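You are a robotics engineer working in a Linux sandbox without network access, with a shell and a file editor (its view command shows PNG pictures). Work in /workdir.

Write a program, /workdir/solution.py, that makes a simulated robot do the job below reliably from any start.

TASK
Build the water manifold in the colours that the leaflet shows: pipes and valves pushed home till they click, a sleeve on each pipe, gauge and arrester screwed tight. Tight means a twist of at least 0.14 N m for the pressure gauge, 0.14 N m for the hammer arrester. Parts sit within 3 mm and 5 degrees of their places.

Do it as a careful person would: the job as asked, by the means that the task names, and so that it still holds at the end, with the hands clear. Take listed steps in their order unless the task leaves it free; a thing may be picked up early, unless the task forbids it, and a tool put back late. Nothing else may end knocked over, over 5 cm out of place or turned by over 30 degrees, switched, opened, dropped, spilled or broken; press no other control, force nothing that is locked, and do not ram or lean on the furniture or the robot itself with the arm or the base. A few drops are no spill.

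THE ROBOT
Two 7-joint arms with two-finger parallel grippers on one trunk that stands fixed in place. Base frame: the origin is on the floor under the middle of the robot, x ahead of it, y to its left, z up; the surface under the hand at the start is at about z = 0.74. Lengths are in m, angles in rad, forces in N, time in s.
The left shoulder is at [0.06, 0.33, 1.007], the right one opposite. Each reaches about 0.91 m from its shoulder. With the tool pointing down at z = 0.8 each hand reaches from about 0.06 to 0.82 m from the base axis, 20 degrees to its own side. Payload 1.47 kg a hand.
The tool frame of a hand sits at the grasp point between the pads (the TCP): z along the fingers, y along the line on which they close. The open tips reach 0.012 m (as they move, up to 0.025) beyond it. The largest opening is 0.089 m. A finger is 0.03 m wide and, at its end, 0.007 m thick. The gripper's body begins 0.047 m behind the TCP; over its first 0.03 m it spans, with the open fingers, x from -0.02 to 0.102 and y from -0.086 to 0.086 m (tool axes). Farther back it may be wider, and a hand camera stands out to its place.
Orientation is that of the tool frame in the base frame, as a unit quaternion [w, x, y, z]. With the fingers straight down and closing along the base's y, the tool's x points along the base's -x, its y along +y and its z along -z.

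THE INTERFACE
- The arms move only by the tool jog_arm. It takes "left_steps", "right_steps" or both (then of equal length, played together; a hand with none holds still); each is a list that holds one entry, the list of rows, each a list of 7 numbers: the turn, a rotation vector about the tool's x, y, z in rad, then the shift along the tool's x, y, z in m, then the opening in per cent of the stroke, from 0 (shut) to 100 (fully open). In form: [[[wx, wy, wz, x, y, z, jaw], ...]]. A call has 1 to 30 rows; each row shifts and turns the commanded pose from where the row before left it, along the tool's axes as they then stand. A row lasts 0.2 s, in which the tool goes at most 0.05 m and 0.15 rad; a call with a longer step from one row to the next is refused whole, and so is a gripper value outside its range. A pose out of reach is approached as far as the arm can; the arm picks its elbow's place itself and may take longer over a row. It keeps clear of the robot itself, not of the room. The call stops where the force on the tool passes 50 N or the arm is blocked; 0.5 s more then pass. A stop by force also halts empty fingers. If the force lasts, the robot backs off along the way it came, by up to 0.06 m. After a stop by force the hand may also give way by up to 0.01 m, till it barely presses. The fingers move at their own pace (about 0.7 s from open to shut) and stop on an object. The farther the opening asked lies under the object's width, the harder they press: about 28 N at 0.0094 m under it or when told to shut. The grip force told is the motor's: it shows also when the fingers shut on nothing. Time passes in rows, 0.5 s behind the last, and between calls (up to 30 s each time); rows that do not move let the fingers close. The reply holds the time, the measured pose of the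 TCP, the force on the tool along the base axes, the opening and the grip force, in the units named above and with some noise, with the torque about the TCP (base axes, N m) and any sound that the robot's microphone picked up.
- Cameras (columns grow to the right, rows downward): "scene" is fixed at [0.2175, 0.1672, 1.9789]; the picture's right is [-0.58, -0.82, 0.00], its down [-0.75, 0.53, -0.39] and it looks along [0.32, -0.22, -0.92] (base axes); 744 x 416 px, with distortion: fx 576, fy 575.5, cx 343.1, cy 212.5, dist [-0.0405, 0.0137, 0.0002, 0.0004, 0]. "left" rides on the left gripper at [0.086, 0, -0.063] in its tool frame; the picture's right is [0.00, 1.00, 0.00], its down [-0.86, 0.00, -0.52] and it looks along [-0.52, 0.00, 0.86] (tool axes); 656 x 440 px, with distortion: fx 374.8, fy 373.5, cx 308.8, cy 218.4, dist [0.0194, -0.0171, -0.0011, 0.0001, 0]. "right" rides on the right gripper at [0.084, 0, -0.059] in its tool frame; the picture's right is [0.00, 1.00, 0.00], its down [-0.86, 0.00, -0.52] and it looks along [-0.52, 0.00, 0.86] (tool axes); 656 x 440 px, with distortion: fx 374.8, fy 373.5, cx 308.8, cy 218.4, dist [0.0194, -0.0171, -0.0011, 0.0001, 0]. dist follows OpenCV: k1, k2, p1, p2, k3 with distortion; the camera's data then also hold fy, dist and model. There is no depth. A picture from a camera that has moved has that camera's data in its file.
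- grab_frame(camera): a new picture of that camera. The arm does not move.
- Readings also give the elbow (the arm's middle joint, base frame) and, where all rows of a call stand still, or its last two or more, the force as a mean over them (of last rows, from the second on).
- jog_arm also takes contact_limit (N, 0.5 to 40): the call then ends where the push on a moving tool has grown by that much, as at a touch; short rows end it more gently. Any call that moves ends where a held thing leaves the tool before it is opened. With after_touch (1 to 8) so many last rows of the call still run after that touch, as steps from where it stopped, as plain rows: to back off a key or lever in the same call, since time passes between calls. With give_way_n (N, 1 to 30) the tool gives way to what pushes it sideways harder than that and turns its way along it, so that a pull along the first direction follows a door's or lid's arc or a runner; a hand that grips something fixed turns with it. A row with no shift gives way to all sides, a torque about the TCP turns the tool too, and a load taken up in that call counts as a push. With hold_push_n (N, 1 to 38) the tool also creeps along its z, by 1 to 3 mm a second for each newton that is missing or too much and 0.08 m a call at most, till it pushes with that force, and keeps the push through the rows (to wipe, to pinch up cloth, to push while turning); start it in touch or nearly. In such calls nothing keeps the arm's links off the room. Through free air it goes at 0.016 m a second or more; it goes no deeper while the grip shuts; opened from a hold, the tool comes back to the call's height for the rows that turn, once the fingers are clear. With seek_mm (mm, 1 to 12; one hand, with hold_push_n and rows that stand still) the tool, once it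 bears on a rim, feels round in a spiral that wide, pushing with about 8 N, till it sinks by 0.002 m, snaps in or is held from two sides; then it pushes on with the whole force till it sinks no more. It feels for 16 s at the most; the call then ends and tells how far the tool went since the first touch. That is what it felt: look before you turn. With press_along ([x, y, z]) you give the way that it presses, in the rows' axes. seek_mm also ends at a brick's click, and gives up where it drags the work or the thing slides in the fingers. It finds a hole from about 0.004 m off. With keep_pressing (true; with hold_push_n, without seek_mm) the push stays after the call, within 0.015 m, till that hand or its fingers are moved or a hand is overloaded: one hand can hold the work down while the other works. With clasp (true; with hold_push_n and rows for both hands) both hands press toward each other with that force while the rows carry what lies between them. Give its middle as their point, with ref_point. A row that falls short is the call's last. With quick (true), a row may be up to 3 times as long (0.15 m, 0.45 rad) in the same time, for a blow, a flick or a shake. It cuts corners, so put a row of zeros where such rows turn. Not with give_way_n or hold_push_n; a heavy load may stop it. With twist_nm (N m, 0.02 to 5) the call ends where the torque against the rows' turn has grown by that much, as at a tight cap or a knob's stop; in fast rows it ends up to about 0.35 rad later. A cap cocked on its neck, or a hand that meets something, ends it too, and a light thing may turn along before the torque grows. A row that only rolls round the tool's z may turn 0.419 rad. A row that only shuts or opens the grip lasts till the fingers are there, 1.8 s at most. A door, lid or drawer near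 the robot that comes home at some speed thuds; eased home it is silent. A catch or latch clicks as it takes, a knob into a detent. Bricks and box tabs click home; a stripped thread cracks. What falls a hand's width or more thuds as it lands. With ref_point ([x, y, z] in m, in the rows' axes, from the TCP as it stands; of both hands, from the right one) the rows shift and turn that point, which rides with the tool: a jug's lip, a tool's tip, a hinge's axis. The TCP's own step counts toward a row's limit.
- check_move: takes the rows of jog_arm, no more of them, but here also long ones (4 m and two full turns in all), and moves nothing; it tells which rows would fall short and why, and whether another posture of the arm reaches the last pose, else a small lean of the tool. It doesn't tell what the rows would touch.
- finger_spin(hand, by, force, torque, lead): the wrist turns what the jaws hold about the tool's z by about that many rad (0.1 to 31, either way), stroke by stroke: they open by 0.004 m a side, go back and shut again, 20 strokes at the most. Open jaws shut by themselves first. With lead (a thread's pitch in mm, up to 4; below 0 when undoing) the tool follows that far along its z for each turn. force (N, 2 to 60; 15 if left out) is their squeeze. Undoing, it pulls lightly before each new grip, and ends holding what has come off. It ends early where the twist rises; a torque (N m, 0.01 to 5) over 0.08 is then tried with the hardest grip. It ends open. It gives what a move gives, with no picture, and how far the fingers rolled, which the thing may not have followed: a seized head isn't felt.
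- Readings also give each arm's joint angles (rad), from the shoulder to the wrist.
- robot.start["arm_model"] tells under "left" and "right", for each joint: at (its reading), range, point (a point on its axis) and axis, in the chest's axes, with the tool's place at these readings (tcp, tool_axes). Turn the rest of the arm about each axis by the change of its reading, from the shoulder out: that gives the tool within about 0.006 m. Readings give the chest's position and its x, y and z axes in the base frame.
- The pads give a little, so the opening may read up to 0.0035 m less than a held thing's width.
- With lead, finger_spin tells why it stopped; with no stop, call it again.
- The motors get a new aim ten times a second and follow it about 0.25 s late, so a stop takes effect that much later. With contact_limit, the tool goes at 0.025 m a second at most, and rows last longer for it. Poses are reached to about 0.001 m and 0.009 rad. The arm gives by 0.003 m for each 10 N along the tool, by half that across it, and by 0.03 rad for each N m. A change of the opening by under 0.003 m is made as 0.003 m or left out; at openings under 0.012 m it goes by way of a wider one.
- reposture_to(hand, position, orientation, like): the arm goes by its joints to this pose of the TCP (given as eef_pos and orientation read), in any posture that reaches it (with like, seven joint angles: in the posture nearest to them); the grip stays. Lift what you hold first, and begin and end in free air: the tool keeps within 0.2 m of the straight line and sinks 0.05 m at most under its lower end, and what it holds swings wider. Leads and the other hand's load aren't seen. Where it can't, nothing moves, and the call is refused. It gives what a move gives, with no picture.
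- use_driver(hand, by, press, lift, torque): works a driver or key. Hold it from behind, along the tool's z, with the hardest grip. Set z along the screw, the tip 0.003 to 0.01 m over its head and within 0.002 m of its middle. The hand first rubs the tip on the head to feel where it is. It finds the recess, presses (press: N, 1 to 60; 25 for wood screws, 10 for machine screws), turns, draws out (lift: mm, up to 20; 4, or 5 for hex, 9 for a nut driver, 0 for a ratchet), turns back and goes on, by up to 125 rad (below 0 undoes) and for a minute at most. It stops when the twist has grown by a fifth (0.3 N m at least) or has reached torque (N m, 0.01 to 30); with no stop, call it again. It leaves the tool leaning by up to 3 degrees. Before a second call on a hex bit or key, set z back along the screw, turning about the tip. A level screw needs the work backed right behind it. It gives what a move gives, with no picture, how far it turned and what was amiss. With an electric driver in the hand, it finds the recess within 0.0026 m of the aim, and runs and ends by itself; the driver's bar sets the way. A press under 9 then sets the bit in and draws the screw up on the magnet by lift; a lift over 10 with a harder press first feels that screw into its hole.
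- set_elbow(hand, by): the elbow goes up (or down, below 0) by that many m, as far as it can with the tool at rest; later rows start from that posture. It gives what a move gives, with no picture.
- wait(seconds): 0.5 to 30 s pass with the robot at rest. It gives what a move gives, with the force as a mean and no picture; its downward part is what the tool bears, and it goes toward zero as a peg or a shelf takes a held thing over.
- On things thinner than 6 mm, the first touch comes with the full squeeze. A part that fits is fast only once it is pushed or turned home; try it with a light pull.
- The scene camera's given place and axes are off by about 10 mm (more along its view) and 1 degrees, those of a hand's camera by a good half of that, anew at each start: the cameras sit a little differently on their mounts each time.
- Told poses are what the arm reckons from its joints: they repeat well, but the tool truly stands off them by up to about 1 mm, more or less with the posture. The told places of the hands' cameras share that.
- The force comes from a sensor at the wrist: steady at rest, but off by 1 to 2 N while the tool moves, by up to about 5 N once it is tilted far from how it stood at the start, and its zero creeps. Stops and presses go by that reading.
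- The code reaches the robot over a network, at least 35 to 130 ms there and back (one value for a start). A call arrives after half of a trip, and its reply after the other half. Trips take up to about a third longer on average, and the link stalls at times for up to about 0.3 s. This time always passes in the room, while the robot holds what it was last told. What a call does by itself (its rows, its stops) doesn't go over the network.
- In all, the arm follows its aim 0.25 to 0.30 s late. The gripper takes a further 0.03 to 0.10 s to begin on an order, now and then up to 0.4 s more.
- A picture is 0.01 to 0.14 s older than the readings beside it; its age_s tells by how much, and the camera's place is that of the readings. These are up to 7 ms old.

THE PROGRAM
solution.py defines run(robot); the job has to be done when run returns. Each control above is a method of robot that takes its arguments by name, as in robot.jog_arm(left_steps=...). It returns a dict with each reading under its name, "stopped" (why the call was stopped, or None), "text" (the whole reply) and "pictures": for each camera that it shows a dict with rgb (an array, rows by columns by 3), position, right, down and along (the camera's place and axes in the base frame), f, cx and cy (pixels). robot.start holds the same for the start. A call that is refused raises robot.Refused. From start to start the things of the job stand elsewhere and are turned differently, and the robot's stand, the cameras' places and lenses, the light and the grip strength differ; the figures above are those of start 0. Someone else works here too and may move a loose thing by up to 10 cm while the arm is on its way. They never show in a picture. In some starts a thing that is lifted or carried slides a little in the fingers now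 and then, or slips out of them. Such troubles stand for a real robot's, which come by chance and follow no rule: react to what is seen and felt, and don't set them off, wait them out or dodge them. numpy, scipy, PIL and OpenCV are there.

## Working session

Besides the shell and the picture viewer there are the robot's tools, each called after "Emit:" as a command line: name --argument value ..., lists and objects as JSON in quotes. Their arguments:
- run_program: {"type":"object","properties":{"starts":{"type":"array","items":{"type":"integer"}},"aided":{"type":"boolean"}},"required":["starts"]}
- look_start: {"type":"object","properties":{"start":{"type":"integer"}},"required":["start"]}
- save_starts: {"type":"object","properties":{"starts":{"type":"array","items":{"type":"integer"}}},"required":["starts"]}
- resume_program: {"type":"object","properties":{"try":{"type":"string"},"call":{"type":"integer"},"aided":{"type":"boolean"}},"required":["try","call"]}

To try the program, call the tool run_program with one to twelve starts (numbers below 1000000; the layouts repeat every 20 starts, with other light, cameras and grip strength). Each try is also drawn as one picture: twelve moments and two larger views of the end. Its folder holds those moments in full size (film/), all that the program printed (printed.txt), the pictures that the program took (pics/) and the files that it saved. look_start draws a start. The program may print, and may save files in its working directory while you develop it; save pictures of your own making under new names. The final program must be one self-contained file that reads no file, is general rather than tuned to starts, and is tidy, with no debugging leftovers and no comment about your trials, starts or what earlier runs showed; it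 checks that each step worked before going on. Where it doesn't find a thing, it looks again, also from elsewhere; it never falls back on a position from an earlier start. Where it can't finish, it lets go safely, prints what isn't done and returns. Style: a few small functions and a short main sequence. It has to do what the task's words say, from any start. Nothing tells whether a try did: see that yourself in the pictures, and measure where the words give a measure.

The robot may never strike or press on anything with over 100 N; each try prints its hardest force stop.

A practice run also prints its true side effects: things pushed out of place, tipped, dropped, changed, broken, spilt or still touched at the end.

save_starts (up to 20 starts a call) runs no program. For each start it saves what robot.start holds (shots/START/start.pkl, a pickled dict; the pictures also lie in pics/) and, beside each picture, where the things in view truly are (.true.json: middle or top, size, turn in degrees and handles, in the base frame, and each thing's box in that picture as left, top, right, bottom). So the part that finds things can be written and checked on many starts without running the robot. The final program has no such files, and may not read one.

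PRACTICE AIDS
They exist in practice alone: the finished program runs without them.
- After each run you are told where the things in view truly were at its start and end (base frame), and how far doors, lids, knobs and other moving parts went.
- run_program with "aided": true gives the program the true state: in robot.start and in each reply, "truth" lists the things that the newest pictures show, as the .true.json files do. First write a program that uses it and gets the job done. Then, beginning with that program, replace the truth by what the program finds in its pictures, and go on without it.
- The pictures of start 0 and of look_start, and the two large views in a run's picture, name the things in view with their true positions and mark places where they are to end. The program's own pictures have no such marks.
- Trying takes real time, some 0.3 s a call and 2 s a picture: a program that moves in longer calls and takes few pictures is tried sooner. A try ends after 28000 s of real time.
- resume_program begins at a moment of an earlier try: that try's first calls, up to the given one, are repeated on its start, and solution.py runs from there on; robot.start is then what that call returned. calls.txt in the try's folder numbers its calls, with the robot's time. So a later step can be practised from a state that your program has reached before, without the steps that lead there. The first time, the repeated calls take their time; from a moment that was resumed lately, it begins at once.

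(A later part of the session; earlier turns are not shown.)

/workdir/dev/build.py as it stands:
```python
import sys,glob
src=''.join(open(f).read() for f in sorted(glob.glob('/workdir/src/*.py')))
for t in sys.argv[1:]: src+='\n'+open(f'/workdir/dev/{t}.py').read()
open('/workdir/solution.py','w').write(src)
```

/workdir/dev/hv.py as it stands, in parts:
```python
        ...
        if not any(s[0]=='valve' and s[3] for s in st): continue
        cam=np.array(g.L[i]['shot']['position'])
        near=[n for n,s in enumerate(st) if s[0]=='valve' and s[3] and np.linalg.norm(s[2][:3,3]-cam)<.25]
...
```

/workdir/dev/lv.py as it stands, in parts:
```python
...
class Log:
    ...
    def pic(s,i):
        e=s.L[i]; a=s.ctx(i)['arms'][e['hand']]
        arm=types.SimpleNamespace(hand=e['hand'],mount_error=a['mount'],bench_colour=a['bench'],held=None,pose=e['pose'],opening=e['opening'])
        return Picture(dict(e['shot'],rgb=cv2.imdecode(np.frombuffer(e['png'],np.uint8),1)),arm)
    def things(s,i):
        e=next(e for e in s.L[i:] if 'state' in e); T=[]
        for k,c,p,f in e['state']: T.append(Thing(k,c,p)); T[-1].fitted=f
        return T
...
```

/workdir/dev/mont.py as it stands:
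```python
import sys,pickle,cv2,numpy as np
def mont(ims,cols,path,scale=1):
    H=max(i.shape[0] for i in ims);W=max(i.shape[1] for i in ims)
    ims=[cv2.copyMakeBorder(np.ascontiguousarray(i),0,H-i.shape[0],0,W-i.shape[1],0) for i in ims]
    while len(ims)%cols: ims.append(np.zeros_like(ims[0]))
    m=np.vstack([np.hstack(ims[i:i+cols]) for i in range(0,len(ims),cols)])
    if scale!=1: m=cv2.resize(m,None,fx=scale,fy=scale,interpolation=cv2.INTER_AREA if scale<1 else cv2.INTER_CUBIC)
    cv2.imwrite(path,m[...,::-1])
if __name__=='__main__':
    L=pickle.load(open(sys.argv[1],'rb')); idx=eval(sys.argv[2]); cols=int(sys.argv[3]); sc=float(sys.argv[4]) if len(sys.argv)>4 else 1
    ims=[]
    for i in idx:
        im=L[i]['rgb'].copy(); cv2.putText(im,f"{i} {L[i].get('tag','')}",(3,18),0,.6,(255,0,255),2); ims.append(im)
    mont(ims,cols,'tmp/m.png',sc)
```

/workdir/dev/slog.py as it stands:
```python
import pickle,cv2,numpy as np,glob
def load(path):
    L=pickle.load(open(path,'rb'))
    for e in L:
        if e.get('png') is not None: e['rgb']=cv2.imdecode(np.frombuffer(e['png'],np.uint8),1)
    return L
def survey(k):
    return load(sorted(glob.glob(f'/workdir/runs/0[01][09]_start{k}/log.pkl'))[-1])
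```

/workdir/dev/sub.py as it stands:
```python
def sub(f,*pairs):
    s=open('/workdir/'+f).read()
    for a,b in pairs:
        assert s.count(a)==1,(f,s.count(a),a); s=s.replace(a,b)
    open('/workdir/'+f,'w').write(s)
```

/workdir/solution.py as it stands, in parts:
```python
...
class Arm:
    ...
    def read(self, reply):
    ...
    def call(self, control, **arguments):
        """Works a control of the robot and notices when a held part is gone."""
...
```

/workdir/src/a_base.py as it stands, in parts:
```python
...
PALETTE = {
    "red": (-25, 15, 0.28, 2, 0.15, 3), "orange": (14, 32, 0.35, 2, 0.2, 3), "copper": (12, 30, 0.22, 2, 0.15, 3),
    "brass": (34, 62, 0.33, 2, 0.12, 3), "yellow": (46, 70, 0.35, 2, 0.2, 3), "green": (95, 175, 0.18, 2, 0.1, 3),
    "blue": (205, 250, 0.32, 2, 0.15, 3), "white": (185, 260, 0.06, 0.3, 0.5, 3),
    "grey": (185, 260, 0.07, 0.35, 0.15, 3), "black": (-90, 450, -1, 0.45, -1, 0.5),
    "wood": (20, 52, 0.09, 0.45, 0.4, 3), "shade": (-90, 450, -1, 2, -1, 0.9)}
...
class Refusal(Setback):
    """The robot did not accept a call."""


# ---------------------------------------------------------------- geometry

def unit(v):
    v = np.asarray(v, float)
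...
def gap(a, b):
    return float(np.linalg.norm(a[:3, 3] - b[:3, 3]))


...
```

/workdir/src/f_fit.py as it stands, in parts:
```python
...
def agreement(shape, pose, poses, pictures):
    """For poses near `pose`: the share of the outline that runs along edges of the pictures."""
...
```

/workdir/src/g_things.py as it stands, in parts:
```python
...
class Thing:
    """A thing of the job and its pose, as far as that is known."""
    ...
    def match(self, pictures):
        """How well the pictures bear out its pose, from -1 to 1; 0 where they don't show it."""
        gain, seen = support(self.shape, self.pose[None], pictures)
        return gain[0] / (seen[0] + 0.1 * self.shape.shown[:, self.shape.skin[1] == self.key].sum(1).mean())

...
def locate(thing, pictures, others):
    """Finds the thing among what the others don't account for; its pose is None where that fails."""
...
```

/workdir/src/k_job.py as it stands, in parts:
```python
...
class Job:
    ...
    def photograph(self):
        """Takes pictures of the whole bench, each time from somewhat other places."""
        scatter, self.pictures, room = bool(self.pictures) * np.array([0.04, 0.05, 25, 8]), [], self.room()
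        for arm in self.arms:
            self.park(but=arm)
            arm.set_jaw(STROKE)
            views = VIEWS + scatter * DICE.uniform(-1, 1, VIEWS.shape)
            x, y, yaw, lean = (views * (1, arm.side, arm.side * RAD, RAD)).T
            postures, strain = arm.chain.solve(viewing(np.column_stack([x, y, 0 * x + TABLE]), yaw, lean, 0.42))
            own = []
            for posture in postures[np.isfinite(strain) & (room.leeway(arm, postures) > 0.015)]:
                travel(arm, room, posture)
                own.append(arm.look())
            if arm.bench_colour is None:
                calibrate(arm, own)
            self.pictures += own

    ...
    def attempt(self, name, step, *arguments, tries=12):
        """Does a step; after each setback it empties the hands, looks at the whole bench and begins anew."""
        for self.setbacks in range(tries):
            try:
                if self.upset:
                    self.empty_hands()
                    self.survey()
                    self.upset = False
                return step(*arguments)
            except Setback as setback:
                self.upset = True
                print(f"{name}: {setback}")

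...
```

View /workdir/tmp/m.png

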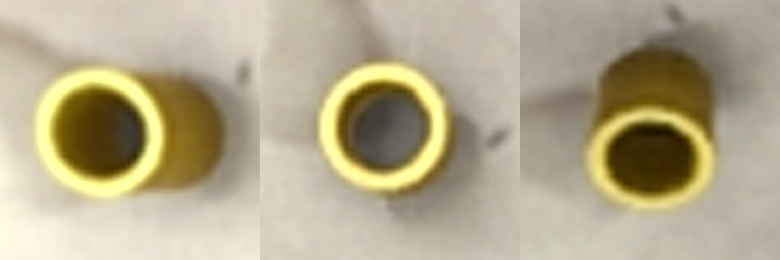

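```bash
cd /workdir/dev; export OMP_NUM_THREADS=1; cat > yel.py <<'EOF'
from lv import *
import sv
for run,k in eval(sys.argv[1]):
    g=Log(run,k); o=[]
    S=[i for i,e in enumerate(g.L) if e['what']=='in' and e['name']=='survey'][:3]
    for i in S:
        j=next(j for j in range(i,len(g.L)) if g.L[j]['what'] in('out','exc') and g.L[j]['name']=='survey')
        idx=[n for n in range(i,j) if g.L[n]['what']=='pic']
        st=next((n for n in range(j,len(g.L)) if g.L[n]['what']=='in' and g.L[n]['name']=='work_on'),None)
        T=g.things(st); y=next(t for t in T if t.colour=='yellow')
        if y.fitted: break
        r=[]
        for pal in ((46,70,.35,2,.2,3),(43,70,.28,2,.2,3)):
            PALETTE['yellow']=pal; P=[g.pic(n) for n in idx]; O=[t for t in T if t is not y and t.pose is not None and not(t.kind=='sleeve' and t.colour=='white' and not t.fitted)]
            t=Thing('sleeve','yellow'); locate(t,P,O)
            if t.pose is None: r.append('NONE'); continue
            s=f"{t.match(P):.2f}"+('' if y.pose is not None and gap(t.pose,y.pose)<.005 else f'@{t.pose[:3,3]}')
            u=Thing('sleeve','yellow'); locate(u,P,O+[t])
            r.append(s+('' if u.pose is None else f'(spur {u.match(P):.2f}/{agreement(u.shape,u.pose,u.pose[None],P)[0]:.2f})'))
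        o.append(' > '.join(r))
    print(k,' | '.join(o),flush=True)
EOF
(python3 yel.py "[(19,k) for k in (214,215,206,210,201,216)]+[(17,k) for k in (110,111,113)]" > ../tmp/k1.txt 2>&1 & python3 yel.py "[(18,k) for k in (212,205,207,202,219,203)]+[(17,k) for k in (114,117,118)]" > ../tmp/k2.txt 2>&1; wait); cat ../tmp/k1.txt ../tmp/k2.txt
```

```text
214 0.76 > 0.84 | NONE > 0.57@[ 0.39  -0.127  0.75 ] | 0.46 > 0.73
215 0.84 > 0.87 | 0.87 > 0.90 | 0.70 > 0.76
206 0.60 > 0.79 | 0.61 > 0.80
210 0.43 > 0.69
201 0.53 > 0.73
216 0.52 > 0.61
110 0.50 > 0.73 | 0.53 > 0.75
111 0.49 > 0.65
113 0.71 > 0.78 | 0.60 > 0.65 | 0.62 > 0.73
212 0.53 > 0.68 | 0.48 > 0.68
205 0.72 > 0.88
207 0.76 > 0.83 | 0.85 > 0.90
202 0.81 > 0.88 | 0.78 > 0.86
219 0.73 > 0.84
203 0.75 > 0.82 | 0.67 > 0.77
114 0.78 > 0.84
117 0.69 > 0.84
118 0.84 > 0.91
```

```bash
cd /workdir; sed -i 's/"yellow": (46, 70, 0.35, 2, 0.2, 3)/"yellow": (43, 70, 0.28, 2, 0.2, 3)/' src/a_base.py; grep -n '"yellow": (' src/a_base.py; cd dev; export OMP_NUM_THREADS=1; cat > marg.py <<'EOF'
from lv import *
out=[]
for run,k in eval(sys.argv[1]):
    g=Log(run,k)
    for i in [i for i,e in enumerate(g.L) if e['what']=='in' and e['name']=='survey']:
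        j=next(j for j in range(i,len(g.L)) if g.L[j]['what'] in('out','exc') and g.L[j]['name']=='survey')
        P=[g.pic(n) for n in range(i,j) if g.L[n]['what']=='pic']
        st=next((n for n in range(j,len(g.L)) if g.L[n]['what']=='in' and g.L[n]['name']=='work_on'),None)
        if st is None: continue
        for t in g.things(st):
            if not t.fitted: out.append((str(t),k,g.L[j]['n'],-9 if t.pose is None else t.match(P),None if t.pose is None else t.pose[:3,3],len(P)))
pickle.dump(out,open(f'/workdir/tmp/marg{sys.argv[2]}.pkl','wb'))
EOF
(python3 marg.py "[(19,k) for k in (214,215,206,210,201,216)]+[(17,k) for k in (110,111,113,115,119)]" a & python3 marg.py "[(18,k) for k in (212,205,207,202,219,203)]+[(17,k) for k in (114,117,118)]" b; wait); python3 - <<'EOF'
import pickle,numpy as np
np.set_printoptions(precision=2,suppress=True)
A=sum((pickle.load(open(f'/workdir/tmp/marg{x}.pkl','rb')) for x in 'ab'),[])
for n in sorted({a[0] for a in A}):
    B=sorted([a for a in A if a[0]==n],key=lambda a:a[3]); print(n,len(B),'med %.2f'%B[len(B)//2][3],' | '.join(f'{b[1]}:{b[2]} {b[3]:.2f} {b[4]}' for b in B[:3]))
print(np.bincount([a[5] for a in A if a[0]=='board']))
EOF
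```

```text
25:    "brass": (34, 62, 0.33, 2, 0.12, 3), "yellow": (43, 70, 0.28, 2, 0.2, 3), "green": (95, 175, 0.18, 2, 0.1, 3),
arrester 34 med 0.85 206:121 -0.97 [0.37 0.12 0.75] | 206:50 0.70 [0.59 0.18 0.75] | 214:147 0.71 [ 0.43 -0.02  0.75]
blue pipe 111 med 0.32 110:175 0.11 [0.52 0.28 0.79] | 115:111 0.12 [0.45 0.36 0.79] | 215:217 0.12 [0.47 0.32 0.79]
blue valve 188 med 0.67 115:277 -0.98 [ 0.36 -0.    0.75] | 115:329 -0.98 [ 0.36 -0.    0.75] | 215:128 -0.98 [ 0.44 -0.14  0.75]
board 65 med 0.46 203:1109 0.25 [ 0.64 -0.06  0.74] | 205:1086 0.27 [0.64 0.04 0.74] | 203:534 0.27 [ 0.64 -0.06  0.74]
gauge 31 med 0.78 212:51 0.31 [0.47 0.32 0.77] | 206:121 0.72 [0.47 0.31 0.77] | 214:50 0.74 [0.47 0.26 0.77]
green sleeve 83 med 0.75 202:588 0.25 [0.45 0.28 0.75] | 202:204 0.41 [0.45 0.28 0.75] | 210:521 0.53 [0.72 0.43 0.75]
leaflet 65 med 0.88 214:900 0.62 [ 0.87 -0.    0.74] | 207:979 0.72 [0.9  0.07 0.74] | 113:1049 0.73 [0.86 0.   0.74]
orange sleeve 42 med 0.71 115:277 0.36 [0.59 0.53 0.75] | 111:51 0.44 [0.42 0.29 0.75] | 205:50 0.50 [0.44 0.28 0.75]
rack 65 med 0.56 207:123 0.40 [0.64 0.31 0.74] | 115:225 0.45 [0.48 0.35 0.74] | 215:128 0.47 [0.49 0.36 0.74]
red pipe 108 med 0.30 115:329 0.11 [0.5  0.39 0.79] | 205:50 0.17 [0.61 0.33 0.79] | 115:50 0.20 [0.54 0.3  0.79]
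red valve 159 med 0.65 205:631 0.31 [0.41 0.15 0.77] | 210:521 0.40 [ 0.73 -0.3   0.75] | 210:660 0.45 [0.46 0.13 0.75]
white sleeve 79 med 0.72 115:225 0.54 [0.5  0.51 0.75] | 205:50 0.54 [0.76 0.04 0.75] | 115:111 0.56 [0.5  0.51 0.75]
yellow sleeve 38 med 0.82 214:147 -9.00 None | 216:51 0.47 [0.69 0.46 0.75] | 113:268 0.66 [0.75 0.43 0.75]
[ 0  0  0  0  0  0  0  0  0  0  9 18 38]
```

```bash
cd /workdir/dev; python3 - <<'EOF'
from sub import sub
import os; os.chdir('/workdir')
sub('src/k_job.py',
('''            except Setback as setback:
                self.upset = True''','''            except (Setback, *UNREADABLE) as setback:
                self.upset = True'''))
sub('src/a_base.py',
('''    """The robot did not accept a call."""
''','''    """The robot did not accept a call."""


# What the evaluation of a picture raises when that shows nothing to go by.
UNREADABLE = (ValueError, IndexError, cv2.error)
'''))
EOF
cd /workdir; python3 dev/build.py; python3 -m pyflakes solution.py 2>&1 | head; python3 -m pycodestyle --max-line-length=120 solution.py 2>&1 | head -5; awk 'length>120' solution.py | wc -l; python3 - <<'EOF'
import ast,re
s=open('/workdir/solution.py').read(); t=ast.parse(s)
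names=[n.name for n in ast.walk(t) if isinstance(n,(ast.FunctionDef,ast.ClassDef))]+[x.id for n in t.body if isinstance(n,ast.Assign) for tg in n.targets for x in ast.walk(tg) if isinstance(x,ast.Name)]
print('unused',[n for n in names if len(re.findall(r'\b'+n+r'\b',s))<2])
print('longest',sorted(((n.end_lineno-n.lineno+1,n.name) for n in ast.walk(t) if isinstance(n,ast.FunctionDef)),reverse=True)[:6])
EOF
grep -n -i -E 'open\(|pickle|truth|trial|debug|start [0-9]|layout|earlier run' solution.py; grep -n '#' solution.py | grep -v -e '-----' | cut -c1-140; wc -l solution.py
```

```text
python3.13: No module named pyflakes
python3.13: No module named pycodestyle
0
unused ['__str__']
longest [(27, 'locate'), (26, 'grasps'), (25, 'find_way'), (24, 'guesses'), (22, 'best_move'), (21, 'edge_offsets')]
1647:    def lower_and_open(self):
22:# Ranges of hue, saturation and brightness, in pictures that are balanced to a grey bench.
40:# What the evaluation of a picture raises when that shows nothing to go by.
604:# For each kind: its shape, the material that gives it away, and the ways it rests (tilt, roll about its axis).
617:# For each kind of part, the heights of its middle over the bench: where it meets its socket,
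618:# how far it is lowered into it, and where it is home.
892:# Balls that cover the hand (x, y, z, radius) and points on the fingers (x, outward, behind the tip).
1041:# Where along its axis a part may be taken (mm): the best place standing, the best lying, and others.
1386:# In the leaflet's drawing of the finished manifold (half mm to the right and up): its left, right, lowest and
1387:# highest corner, and the sleeves on each bar from the inlet end on.
1436:# Views of the left half of the bench: the point looked at (x, y), the tool's yaw and lean (degrees).
1685 solution.py
```

```bash
cd /workdir; sed -i 's/            if arm.bench_colour is None:/            if not arm.mount_error.any():/' src/k_job.py; python3 dev/build.py; grep -n "mount_error.any" solution.py; tail -15 solution.py; cd dev; OMP_NUM_THREADS=1 python3 kinsim.py "[0]" | grep -o '\*\*.*'; cd ..; md5sum solution.py
```

```text
1486:            if not arm.mount_error.any():
            self.attempt("withdrawing", step, tries=tries)


def run(robot):
    job = Job(robot)
    job.attempt("taking stock", job.take_stock)
    for part in job.parts:
        if part.pose is not None and job.hemmed_in_later(part):
            job.attempt(part, job.work_on, part, False, tries=3)
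    for part in job.parts:
        if part.is_due():
            job.attempt(part, job.work_on, part)
    job.withdraw()
    missing = [str(part) for part in job.parts if not part.fitted] if job.parts else ["any part"]
    print("Not fitted: " + ", ".join(missing) if missing else "The manifold is built.")
**The manifold is built.**
78acd7c063851efa4c006a7ec5f34658  solution.py
```

Emit:
run_program --starts '[300,304,308,309,311,313]'

```text
start 300: the program ran to its end; ended at 1753 s after 937 calls; force stops 0; side effects: none; picture: runs/020_start300/film.png
truly, at the start (base frame, m): marker sleeve middle [0.749, 0.05, 0.75], turned 14.0 degrees; marker sleeve middle [0.396, -0.01, 0.75], turned -22.0 degrees; marker sleeve middle [0.823, 0.088, 0.75], turned -155.0 degrees; marker sleeve middle [0.478, 0.125, 0.75], turned 135.0 degrees; marker sleeve middle [0.773, -0.068, 0.75], turned 179.0 degrees; marker sleeve middle [0.677, 0.144, 0.75], turned -56.0 degrees; pipe stub middle [0.557, 0.179, 0.793], turned -90.0 degrees; pipe stub middle [0.557, 0.131, 0.793], turned -90.0 degrees; pipe stub middle [0.557, 0.083, 0.793], turned -90.0 degrees; pipe stub middle [0.613, 0.179, 0.793], turned -90.0 degrees; pipe stub middle [0.613, 0.131, 0.793], turned -90.0 degrees; pipe stub middle [0.613, 0.083, 0.793], turned -90.0 degrees; shut-off valve middle [0.441, -0.405, 0.751], turned 2.0 degrees; shut-off valve middle [0.609, -0.52, 0.751], turned -158.0 degrees; shut-off valve middle [0.454, -0.313, 0.751], turned -167.0 degrees; shut-off valve middle [0.768, -0.196, 0.751], turned -58.0 degrees
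truly, at the end (base frame, m): marker sleeve middle [0.595, -0.07, 0.835], turned -36.0 degrees; marker sleeve middle [0.685, -0.19, 0.835], turned -21.0 degrees; marker sleeve middle [0.595, -0.19, 0.835], turned 151.0 degrees; marker sleeve middle [0.685, -0.07, 0.835], turned 153.0 degrees; marker sleeve middle [0.685, -0.13, 0.835], turned -154.0 degrees; marker sleeve middle [0.595, -0.13, 0.835], turned -111.0 degrees; pipe stub middle [0.595, -0.07, 0.846], turned -51.0 degrees; pipe stub middle [0.595, -0.19, 0.846], turned -77.0 degrees; pipe stub middle [0.685, -0.07, 0.846], turned -81.0 degrees; pipe stub middle [0.685, -0.13, 0.846], turned -168.0 degrees; pipe stub middle [0.685, -0.19, 0.846], turned -43.0 degrees; shut-off valve middle [0.587, -0.13, 0.902], turned -90.0 degrees; shut-off valve middle [0.587, -0.19, 0.902], turned -90.0 degrees; shut-off valve middle [0.587, -0.07, 0.902], turned -90.0 degrees; shut-off valve middle [0.677, -0.07, 0.902], turned -91.0 degrees; shut-off valve middle [0.677, -0.13, 0.902], turned -90.0 degrees
The manifold is built.

start 304: the program ran to its end; ended at 1959 s after 1042 calls; force stops 0; side effects: none; picture: runs/020_start304/film.png
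truly, at the start (base frame, m): marker sleeve middle [0.506, 0.444, 0.75], turned -111.0 degrees; marker sleeve middle [0.716, 0.271, 0.75], turned 83.0 degrees; marker sleeve middle [0.478, 0.298, 0.75], turned -157.0 degrees; marker sleeve middle [0.758, 0.306, 0.75], turned 91.0 degrees; marker sleeve middle [0.78, -0.004, 0.75], turned -126.0 degrees; marker sleeve middle [0.801, 0.081, 0.75], turned -74.0 degrees; pipe stub middle [0.584, 0.276, 0.793], turned -95.0 degrees; pipe stub middle [0.579, 0.228, 0.793], turned -95.0 degrees; pipe stub middle [0.574, 0.18, 0.793], turned -95.0 degrees; pipe stub middle [0.639, 0.27, 0.793], turned -95.0 degrees; pipe stub middle [0.635, 0.223, 0.793], turned -95.0 degrees; pipe stub middle [0.63, 0.175, 0.793], turned -95.0 degrees; shut-off valve middle [0.444, -0.326, 0.751], turned -142.0 degrees; shut-off valve middle [0.555, -0.317, 0.751], turned 165.0 degrees; shut-off valve middle [0.47, -0.452, 0.751], turned -15.0 degrees; shut-off valve middle [0.747, -0.268, 0.751], turned 79.0 degrees
truly, at the end (base frame, m): marker sleeve middle [0.595, 0.03, 0.835], turned -148.0 degrees; marker sleeve middle [0.595, -0.03, 0.835], turned 48.0 degrees; marker sleeve middle [0.595, -0.09, 0.835], turned 149.0 degrees; marker sleeve middle [0.685, 0.029, 0.835], turned 32.0 degrees; marker sleeve middle [0.685, -0.03, 0.835], turned -178.0 degrees; marker sleeve middle [0.685, -0.09, 0.835], turned -115.0 degrees; pipe stub middle [0.595, 0.03, 0.846], turned -173.0 degrees; pipe stub middle [0.595, -0.03, 0.846], turned -63.0 degrees; shut-off valve middle [0.587, -0.03, 0.902], turned -90.0 degrees; shut-off valve middle [0.587, 0.03, 0.902], turned -90.0 degrees; shut-off valve middle [0.587, -0.09, 0.902], turned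 -90.0 degrees; shut-off valve middle [0.677, -0.03, 0.902], turned -90.0 degrees; shut-off valve middle [0.677, 0.03, 0.902], turned -91.0 degrees; shut-off valve middle [0.677, -0.09, 0.902], turned -90.0 degrees; pressure gauge middle [0.595, -0.165, 0.824], turned 34.0 degrees; hammer arrester middle [0.685, -0.165, 0.853], turned -62.0 degrees
blue valve: it slipped out of the fingers
blue valve: it slipped out of the fingers
The manifold is built.

start 308: the program ran to its end; ended at 1693 s after 905 calls; force stops 0; side effects: none; picture: runs/020_start308/film.png
truly, at the start (base frame, m): marker sleeve middle [0.784, 0.161, 0.75], turned 58.0 degrees; marker sleeve middle [0.785, 0.28, 0.75], turned 118.0 degrees; marker sleeve middle [0.73, 0.497, 0.75], turned -132.0 degrees; marker sleeve middle [0.342, 0.335, 0.75], turned 123.0 degrees; marker sleeve middle [0.763, 0.08, 0.75], turned 0.0 degrees; marker sleeve middle [0.807, 0.06, 0.75], turned -145.0 degrees; pipe stub middle [0.559, 0.399, 0.793], turned -96.0 degrees; pipe stub middle [0.554, 0.351, 0.793], turned -96.0 degrees; pipe stub middle [0.549, 0.303, 0.793], turned -96.0 degrees; pipe stub middle [0.614, 0.393, 0.793], turned -96.0 degrees; pipe stub middle [0.61, 0.345, 0.793], turned -96.0 degrees; pipe stub middle [0.605, 0.298, 0.793], turned -96.0 degrees; shut-off valve middle [0.485, -0.03, 0.751], turned -13.0 degrees; shut-off valve middle [0.546, -0.282, 0.751], turned 159.0 degrees; shut-off valve middle [0.513, -0.406, 0.751], turned 44.0 degrees; shut-off valve middle [0.779, -0.337, 0.751], turned 151.0 degrees
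truly, at the end (base frame, m): marker sleeve middle [0.685, 0.13, 0.835], turned 45.0 degrees; marker sleeve middle [0.595, 0.07, 0.835], turned 87.0 degrees; marker sleeve middle [0.595, 0.01, 0.835], turned 155.0 degrees; marker sleeve middle [0.595, 0.13, 0.835], turned 157.0 degrees; marker sleeve middle [0.685, 0.07, 0.835], turned -18.0 degrees; marker sleeve middle [0.685, 0.01, 0.835], turned -177.0 degrees; pipe stub middle [0.595, 0.13, 0.846], turned -170.0 degrees; pipe stub middle [0.595, 0.07, 0.846], turned 143.0 degrees; pipe stub middle [0.685, 0.13, 0.846], turned -168.0 degrees; pipe stub middle [0.685, 0.07, 0.846], turned 157.0 degrees; pipe stub middle [0.685, 0.01, 0.846], turned -136.0 degrees; shut-off valve middle [0.587, 0.13, 0.902], turned -91.0 degrees; shut-off valve middle [0.587, 0.07, 0.902], turned -91.0 degrees; shut-off valve middle [0.587, 0.01, 0.902], turned -89.0 degrees; shut-off valve middle [0.677, 0.07, 0.902], turned -90.0 degrees; shut-off valve middle [0.677, 0.13, 0.902], turned -90.0 degrees
The manifold is built.

start 309: the program ran to its end; ended at 1736 s after 976 calls; force stops 0; side effects: none; picture: runs/020_start309/film.png
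truly, at the start (base frame, m): marker sleeve middle [0.903, 0.284, 0.75], turned 81.0 degrees; marker sleeve middle [0.667, 0.52, 0.75], turned -2.0 degrees; marker sleeve middle [0.518, 0.069, 0.75], turned -173.0 degrees; marker sleeve middle [0.578, 0.56, 0.75], turned -176.0 degrees; marker sleeve middle [0.451, 0.123, 0.75], turned 43.0 degrees; marker sleeve middle [0.517, 0.247, 0.75], turned 25.0 degrees; pipe stub middle [0.612, 0.364, 0.793], turned -83.0 degrees; pipe stub middle [0.618, 0.316, 0.793], turned -83.0 degrees; pipe stub middle [0.623, 0.268, 0.793], turned -83.0 degrees; pipe stub middle [0.668, 0.37, 0.793], turned -83.0 degrees; pipe stub middle [0.673, 0.322, 0.793], turned -83.0 degrees; pipe stub middle [0.679, 0.275, 0.793], turned -83.0 degrees; shut-off valve middle [0.604, -0.303, 0.751], turned 96.0 degrees; shut-off valve middle [0.518, -0.094, 0.751], turned -63.0 degrees; shut-off valve middle [0.59, -0.391, 0.751], turned 115.0 degrees; shut-off valve middle [0.416, -0.151, 0.751], turned -150.0 degrees
truly, at the end (base frame, m): marker sleeve middle [0.595, 0.13, 0.835], turned 74.0 degrees; marker sleeve middle [0.595, 0.07, 0.835], turned -68.0 degrees; marker sleeve middle [0.595, 0.01, 0.835], turned 52.0 degrees; marker sleeve middle [0.685, 0.13, 0.835], turned 124.0 degrees; marker sleeve middle [0.685, 0.07, 0.835], turned 56.0 degrees; marker sleeve middle [0.685, 0.01, 0.835], turned -54.0 degrees; pipe stub middle [0.595, 0.13, 0.846], turned -53.0 degrees; pipe stub middle [0.595, 0.07, 0.846], turned -82.0 degrees; pipe stub middle [0.685, 0.13, 0.846], turned -147.0 degrees; pipe stub middle [0.685, 0.07, 0.846], turned -49.0 degrees; shut-off valve middle [0.587, 0.07, 0.902], turned -90.0 degrees; shut-off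 valve middle [0.587, 0.13, 0.902], turned -89.0 degrees; shut-off valve middle [0.587, 0.01, 0.902], turned -90.0 degrees; shut-off valve middle [0.677, 0.07, 0.902], turned -90.0 degrees; shut-off valve middle [0.677, 0.13, 0.902], turned -90.0 degrees; shut-off valve middle [0.677, 0.01, 0.902], turned -89.0 degrees
green sleeve: the fingers did not close on it
The manifold is built.

start 311: the program ran to its end; ended at 1815 s after 1034 calls; force stops 0; side effects: none; picture: runs/020_start311/film.png
truly, at the start (base frame, m): marker sleeve middle [0.814, 0.3, 0.75], turned -130.0 degrees; marker sleeve middle [0.807, 0.423, 0.75], turned -148.0 degrees; marker sleeve middle [0.42, 0.287, 0.75], turned 46.0 degrees; marker sleeve middle [0.871, 0.216, 0.75], turned -121.0 degrees; marker sleeve middle [0.459, 0.127, 0.75], turned -99.0 degrees; marker sleeve middle [0.551, 0.489, 0.75], turned 71.0 degrees; pipe stub middle [0.563, 0.34, 0.793], turned -95.0 degrees; pipe stub middle [0.559, 0.292, 0.793], turned -95.0 degrees; pipe stub middle [0.555, 0.244, 0.793], turned -95.0 degrees; pipe stub middle [0.619, 0.336, 0.793], turned -95.0 degrees; pipe stub middle [0.615, 0.288, 0.793], turned -95.0 degrees; pipe stub middle [0.611, 0.24, 0.793], turned -95.0 degrees; shut-off valve middle [0.513, 0.017, 0.751], turned -141.0 degrees; shut-off valve middle [0.696, -0.373, 0.751], turned -166.0 degrees; shut-off valve middle [0.585, -0.254, 0.751], turned 103.0 degrees; shut-off valve middle [0.487, -0.35, 0.751], turned 99.0 degrees
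truly, at the end (base frame, m): marker sleeve middle [0.685, 0.079, 0.835], turned -76.0 degrees; marker sleeve middle [0.685, -0.04, 0.835], turned 178.0 degrees; marker sleeve middle [0.595, -0.04, 0.835], turned 78.0 degrees; marker sleeve middle [0.595, 0.079, 0.835], turned -167.0 degrees; marker sleeve middle [0.685, 0.02, 0.835], turned -85.0 degrees; marker sleeve middle [0.595, 0.02, 0.835], turned -1.0 degrees; pipe stub middle [0.595, 0.08, 0.846], turned -171.0 degrees; pipe stub middle [0.595, 0.02, 0.846], turned -71.0 degrees; pipe stub middle [0.595, -0.04, 0.846], turned -129.0 degrees; shut-off valve middle [0.587, 0.08, 0.902], turned -90.0 degrees; shut-off valve middle [0.587, -0.04, 0.902], turned -90.0 degrees; shut-off valve middle [0.587, 0.02, 0.902], turned -91.0 degrees; shut-off valve middle [0.677, -0.04, 0.902], turned -89.0 degrees; shut-off valve middle [0.677, 0.08, 0.902], turned -90.0 degrees; shut-off valve middle [0.677, 0.02, 0.902], turned -89.0 degrees; pressure gauge middle [0.595, -0.115, 0.824], turned -143.0 degrees
white sleeve: it sits badly in the fingers
green sleeve: the place is out of reach
The manifold is built.

start 313: the program ran to its end; ended at 2458 s after 1412 calls; force stops 0; side effects: none; picture: runs/020_start313/film.png
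truly, at the start (base frame, m): marker sleeve middle [0.519, 0.015, 0.75], turned 105.0 degrees; marker sleeve middle [0.706, 0.492, 0.75], turned 13.0 degrees; marker sleeve middle [0.466, 0.18, 0.75], turned -10.0 degrees; marker sleeve middle [0.679, 0.43, 0.75], turned 10.0 degrees; marker sleeve middle [0.746, 0.427, 0.75], turned 131.0 degrees; marker sleeve middle [0.714, 0.27, 0.75], turned -23.0 degrees; pipe stub middle [0.557, 0.329, 0.793], turned -90.0 degrees; pipe stub middle [0.557, 0.281, 0.793], turned -90.0 degrees; pipe stub middle [0.557, 0.233, 0.793], turned -90.0 degrees; pipe stub middle [0.613, 0.329, 0.793], turned -90.0 degrees; pipe stub middle [0.613, 0.281, 0.793], turned -90.0 degrees; pipe stub middle [0.613, 0.233, 0.793], turned -90.0 degrees; shut-off valve middle [0.469, -0.242, 0.751], turned -119.0 degrees; shut-off valve middle [0.748, -0.22, 0.751], turned -53.0 degrees; shut-off valve middle [0.425, -0.059, 0.751], turned 124.0 degrees; shut-off valve middle [0.791, -0.06, 0.751], turned 149.0 degrees
truly, at the end (base frame, m): marker sleeve middle [0.685, 0.08, 0.835], turned -101.0 degrees; marker sleeve middle [0.595, 0.02, 0.835], turned -35.0 degrees; marker sleeve middle [0.595, -0.04, 0.835], turned -27.0 degrees; marker sleeve middle [0.595, 0.08, 0.835], turned -48.0 degrees; marker sleeve middle [0.685, 0.02, 0.835], turned 98.0 degrees; marker sleeve middle [0.685, -0.04, 0.835], turned -59.0 degrees; pipe stub middle [0.595, 0.08, 0.846], turned 180.0 degrees; pipe stub middle [0.595, 0.02, 0.846], turned -71.0 degrees; pipe stub middle [0.595, -0.04, 0.846], turned -145.0 degrees; pipe stub middle [0.685, 0.02, 0.846], turned -85.0 degrees; pipe stub middle [0.685, -0.04, 0.846], turned -142.0 degrees; shut-off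 valve middle [0.587, -0.04, 0.902], turned -91.0 degrees; shut-off valve middle [0.587, 0.02, 0.902], turned -91.0 degrees; shut-off valve middle [0.587, 0.08, 0.902], turned -90.0 degrees; shut-off valve middle [0.677, 0.08, 0.902], turned -90.0 degrees; shut-off valve middle [0.677, -0.04, 0.902], turned -91.0 degrees
red valve: it slipped out of the fingers
red valve: it slipped out of the fingers
blue valve: it slipped out of the fingers
blue valve: it slipped out of the fingers
blue valve: it slipped out of the fingers
blue valve: it slipped out of the fingers
blue valve: it is not where it was
The manifold is built.
```

```bash
cd /workdir; cat > dev/endv.py <<'EOF'
import sys,glob,json,cv2,numpy as np
from mont import mont
ims=[]
for d in sorted(glob.glob(f'/workdir/runs/{int(sys.argv[1]):03d}_start*')):
    im=cv2.imread(sorted(glob.glob(d+'/film/*.png'))[-1])[...,::-1]; c=json.load(open(d+'/pics/000_scene.json')); c=c.get('camera',c) if isinstance(c.get('camera'),dict) else c
    y={0:-.16,1:-.11,19:-.11}.get(int(d.split('start')[1])%20,-.01)
    v=np.array([.64,y,.83])-c['position']; s=im.shape[1]/744
    u,w=[(c['f']*(v@c[a])/(v@c['along'])+c[b])*s for a,b in(('right','cx'),('down','cy'))]
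    k=4.4/s; M=np.array([[1/k,0,u-330/k],[0,1/k,w-220/k]])
    o=cv2.warpAffine(np.ascontiguousarray(im),M,(660,440),flags=cv2.INTER_CUBIC|cv2.WARP_INVERSE_MAP); cv2.putText(o,d[-3:],(5,25),0,.8,(255,0,255),2); ims.append(o)
mont(ims,2,'/workdir/tmp/m.png',1)
EOF
cd dev; python3 endv.py 20
```

```text
(no output)
```

View /workdir/tmp/m.png

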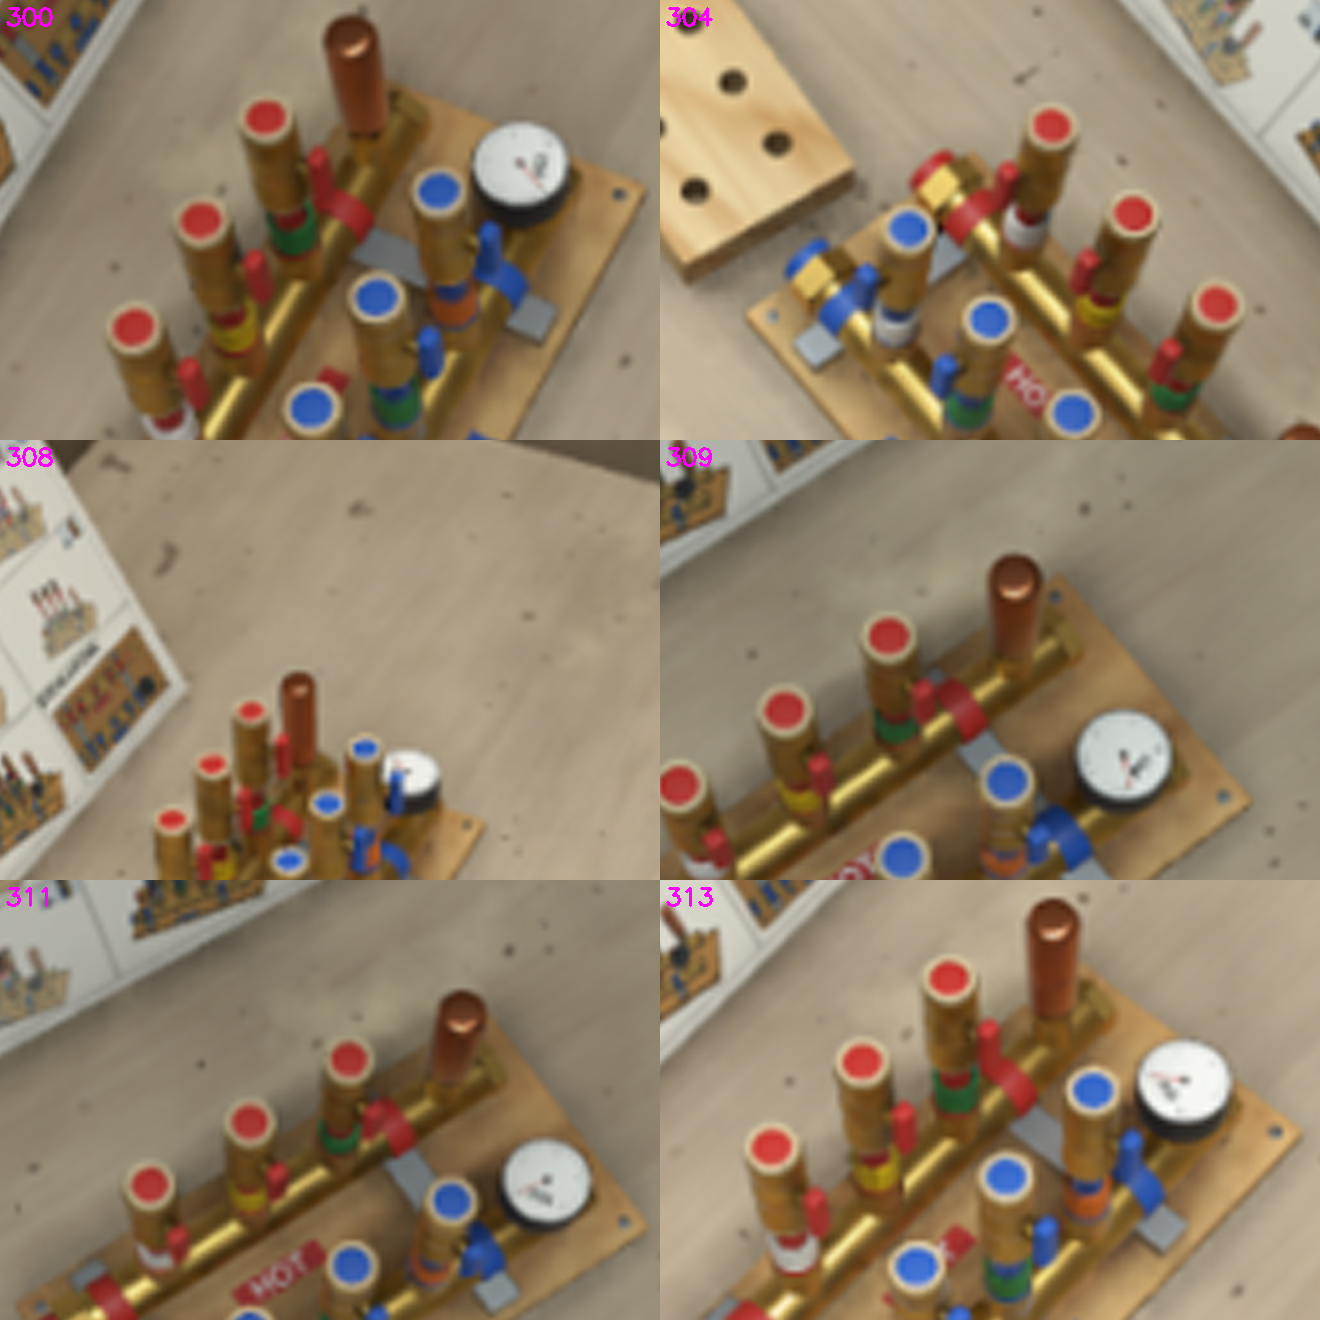

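```bash
cd /workdir/dev; python3 - <<'EOF'
import cv2,glob
for d in sorted(glob.glob('/workdir/runs/020_start*')): print(cv2.imread(sorted(glob.glob(d+'/film/*.png'))[-1]).shape, cv2.imread(d+'/pics/000_scene.png').shape)
s=open('endv.py').read()
s=s.replace("s=im.shape[1]/744","H,W=cv2.imread(d+'/pics/000_scene.png').shape[:2]; s=min(im.shape[1]/W,im.shape[0]/H); pad=((im.shape[1]-W*s)/2,(im.shape[0]-H*s)/2)")
s=s.replace("k=4.4/s;","u+=pad[0]; w+=pad[1]; k=1000*(v@c['along'])/c['f']/s;")
open('endv.py','w').write(s)
EOF
python3 endv.py 20
```

```text
(400, 640, 3) (416, 744, 3)
(400, 640, 3) (416, 744, 3)
(400, 640, 3) (416, 744, 3)
(400, 640, 3) (416, 744, 3)
(400, 640, 3) (416, 744, 3)
(400, 640, 3) (416, 744, 3)
```

View /workdir/tmp/m.png

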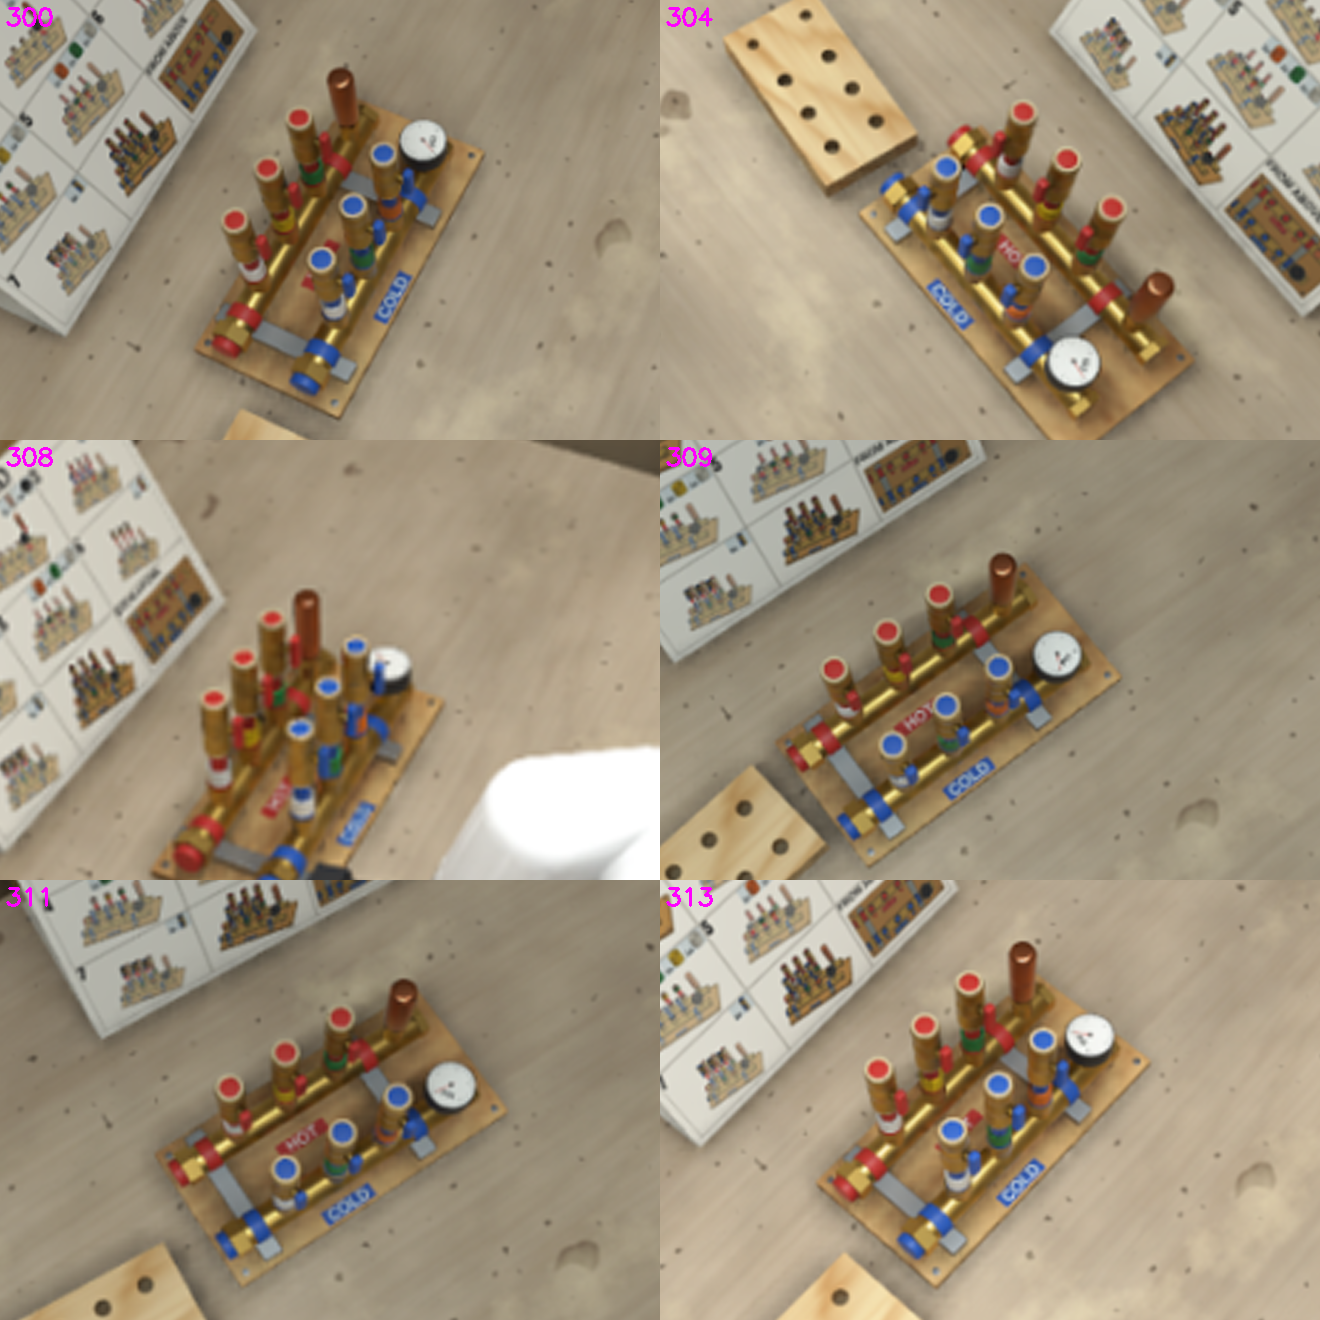

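```bash
cd /workdir/runs/020_start311; head -3 calls.txt | cut -c1-300; grep -n -i -E "reach|refus" calls.txt | cut -c1-300 | head; cat printed.txt
```

```text
1 1.0 s jog_arm
2 1.9 s jog_arm
3 4.1 s reposture_to
white sleeve: it sits badly in the fingers
green sleeve: the place is out of reach
The manifold is built.
```

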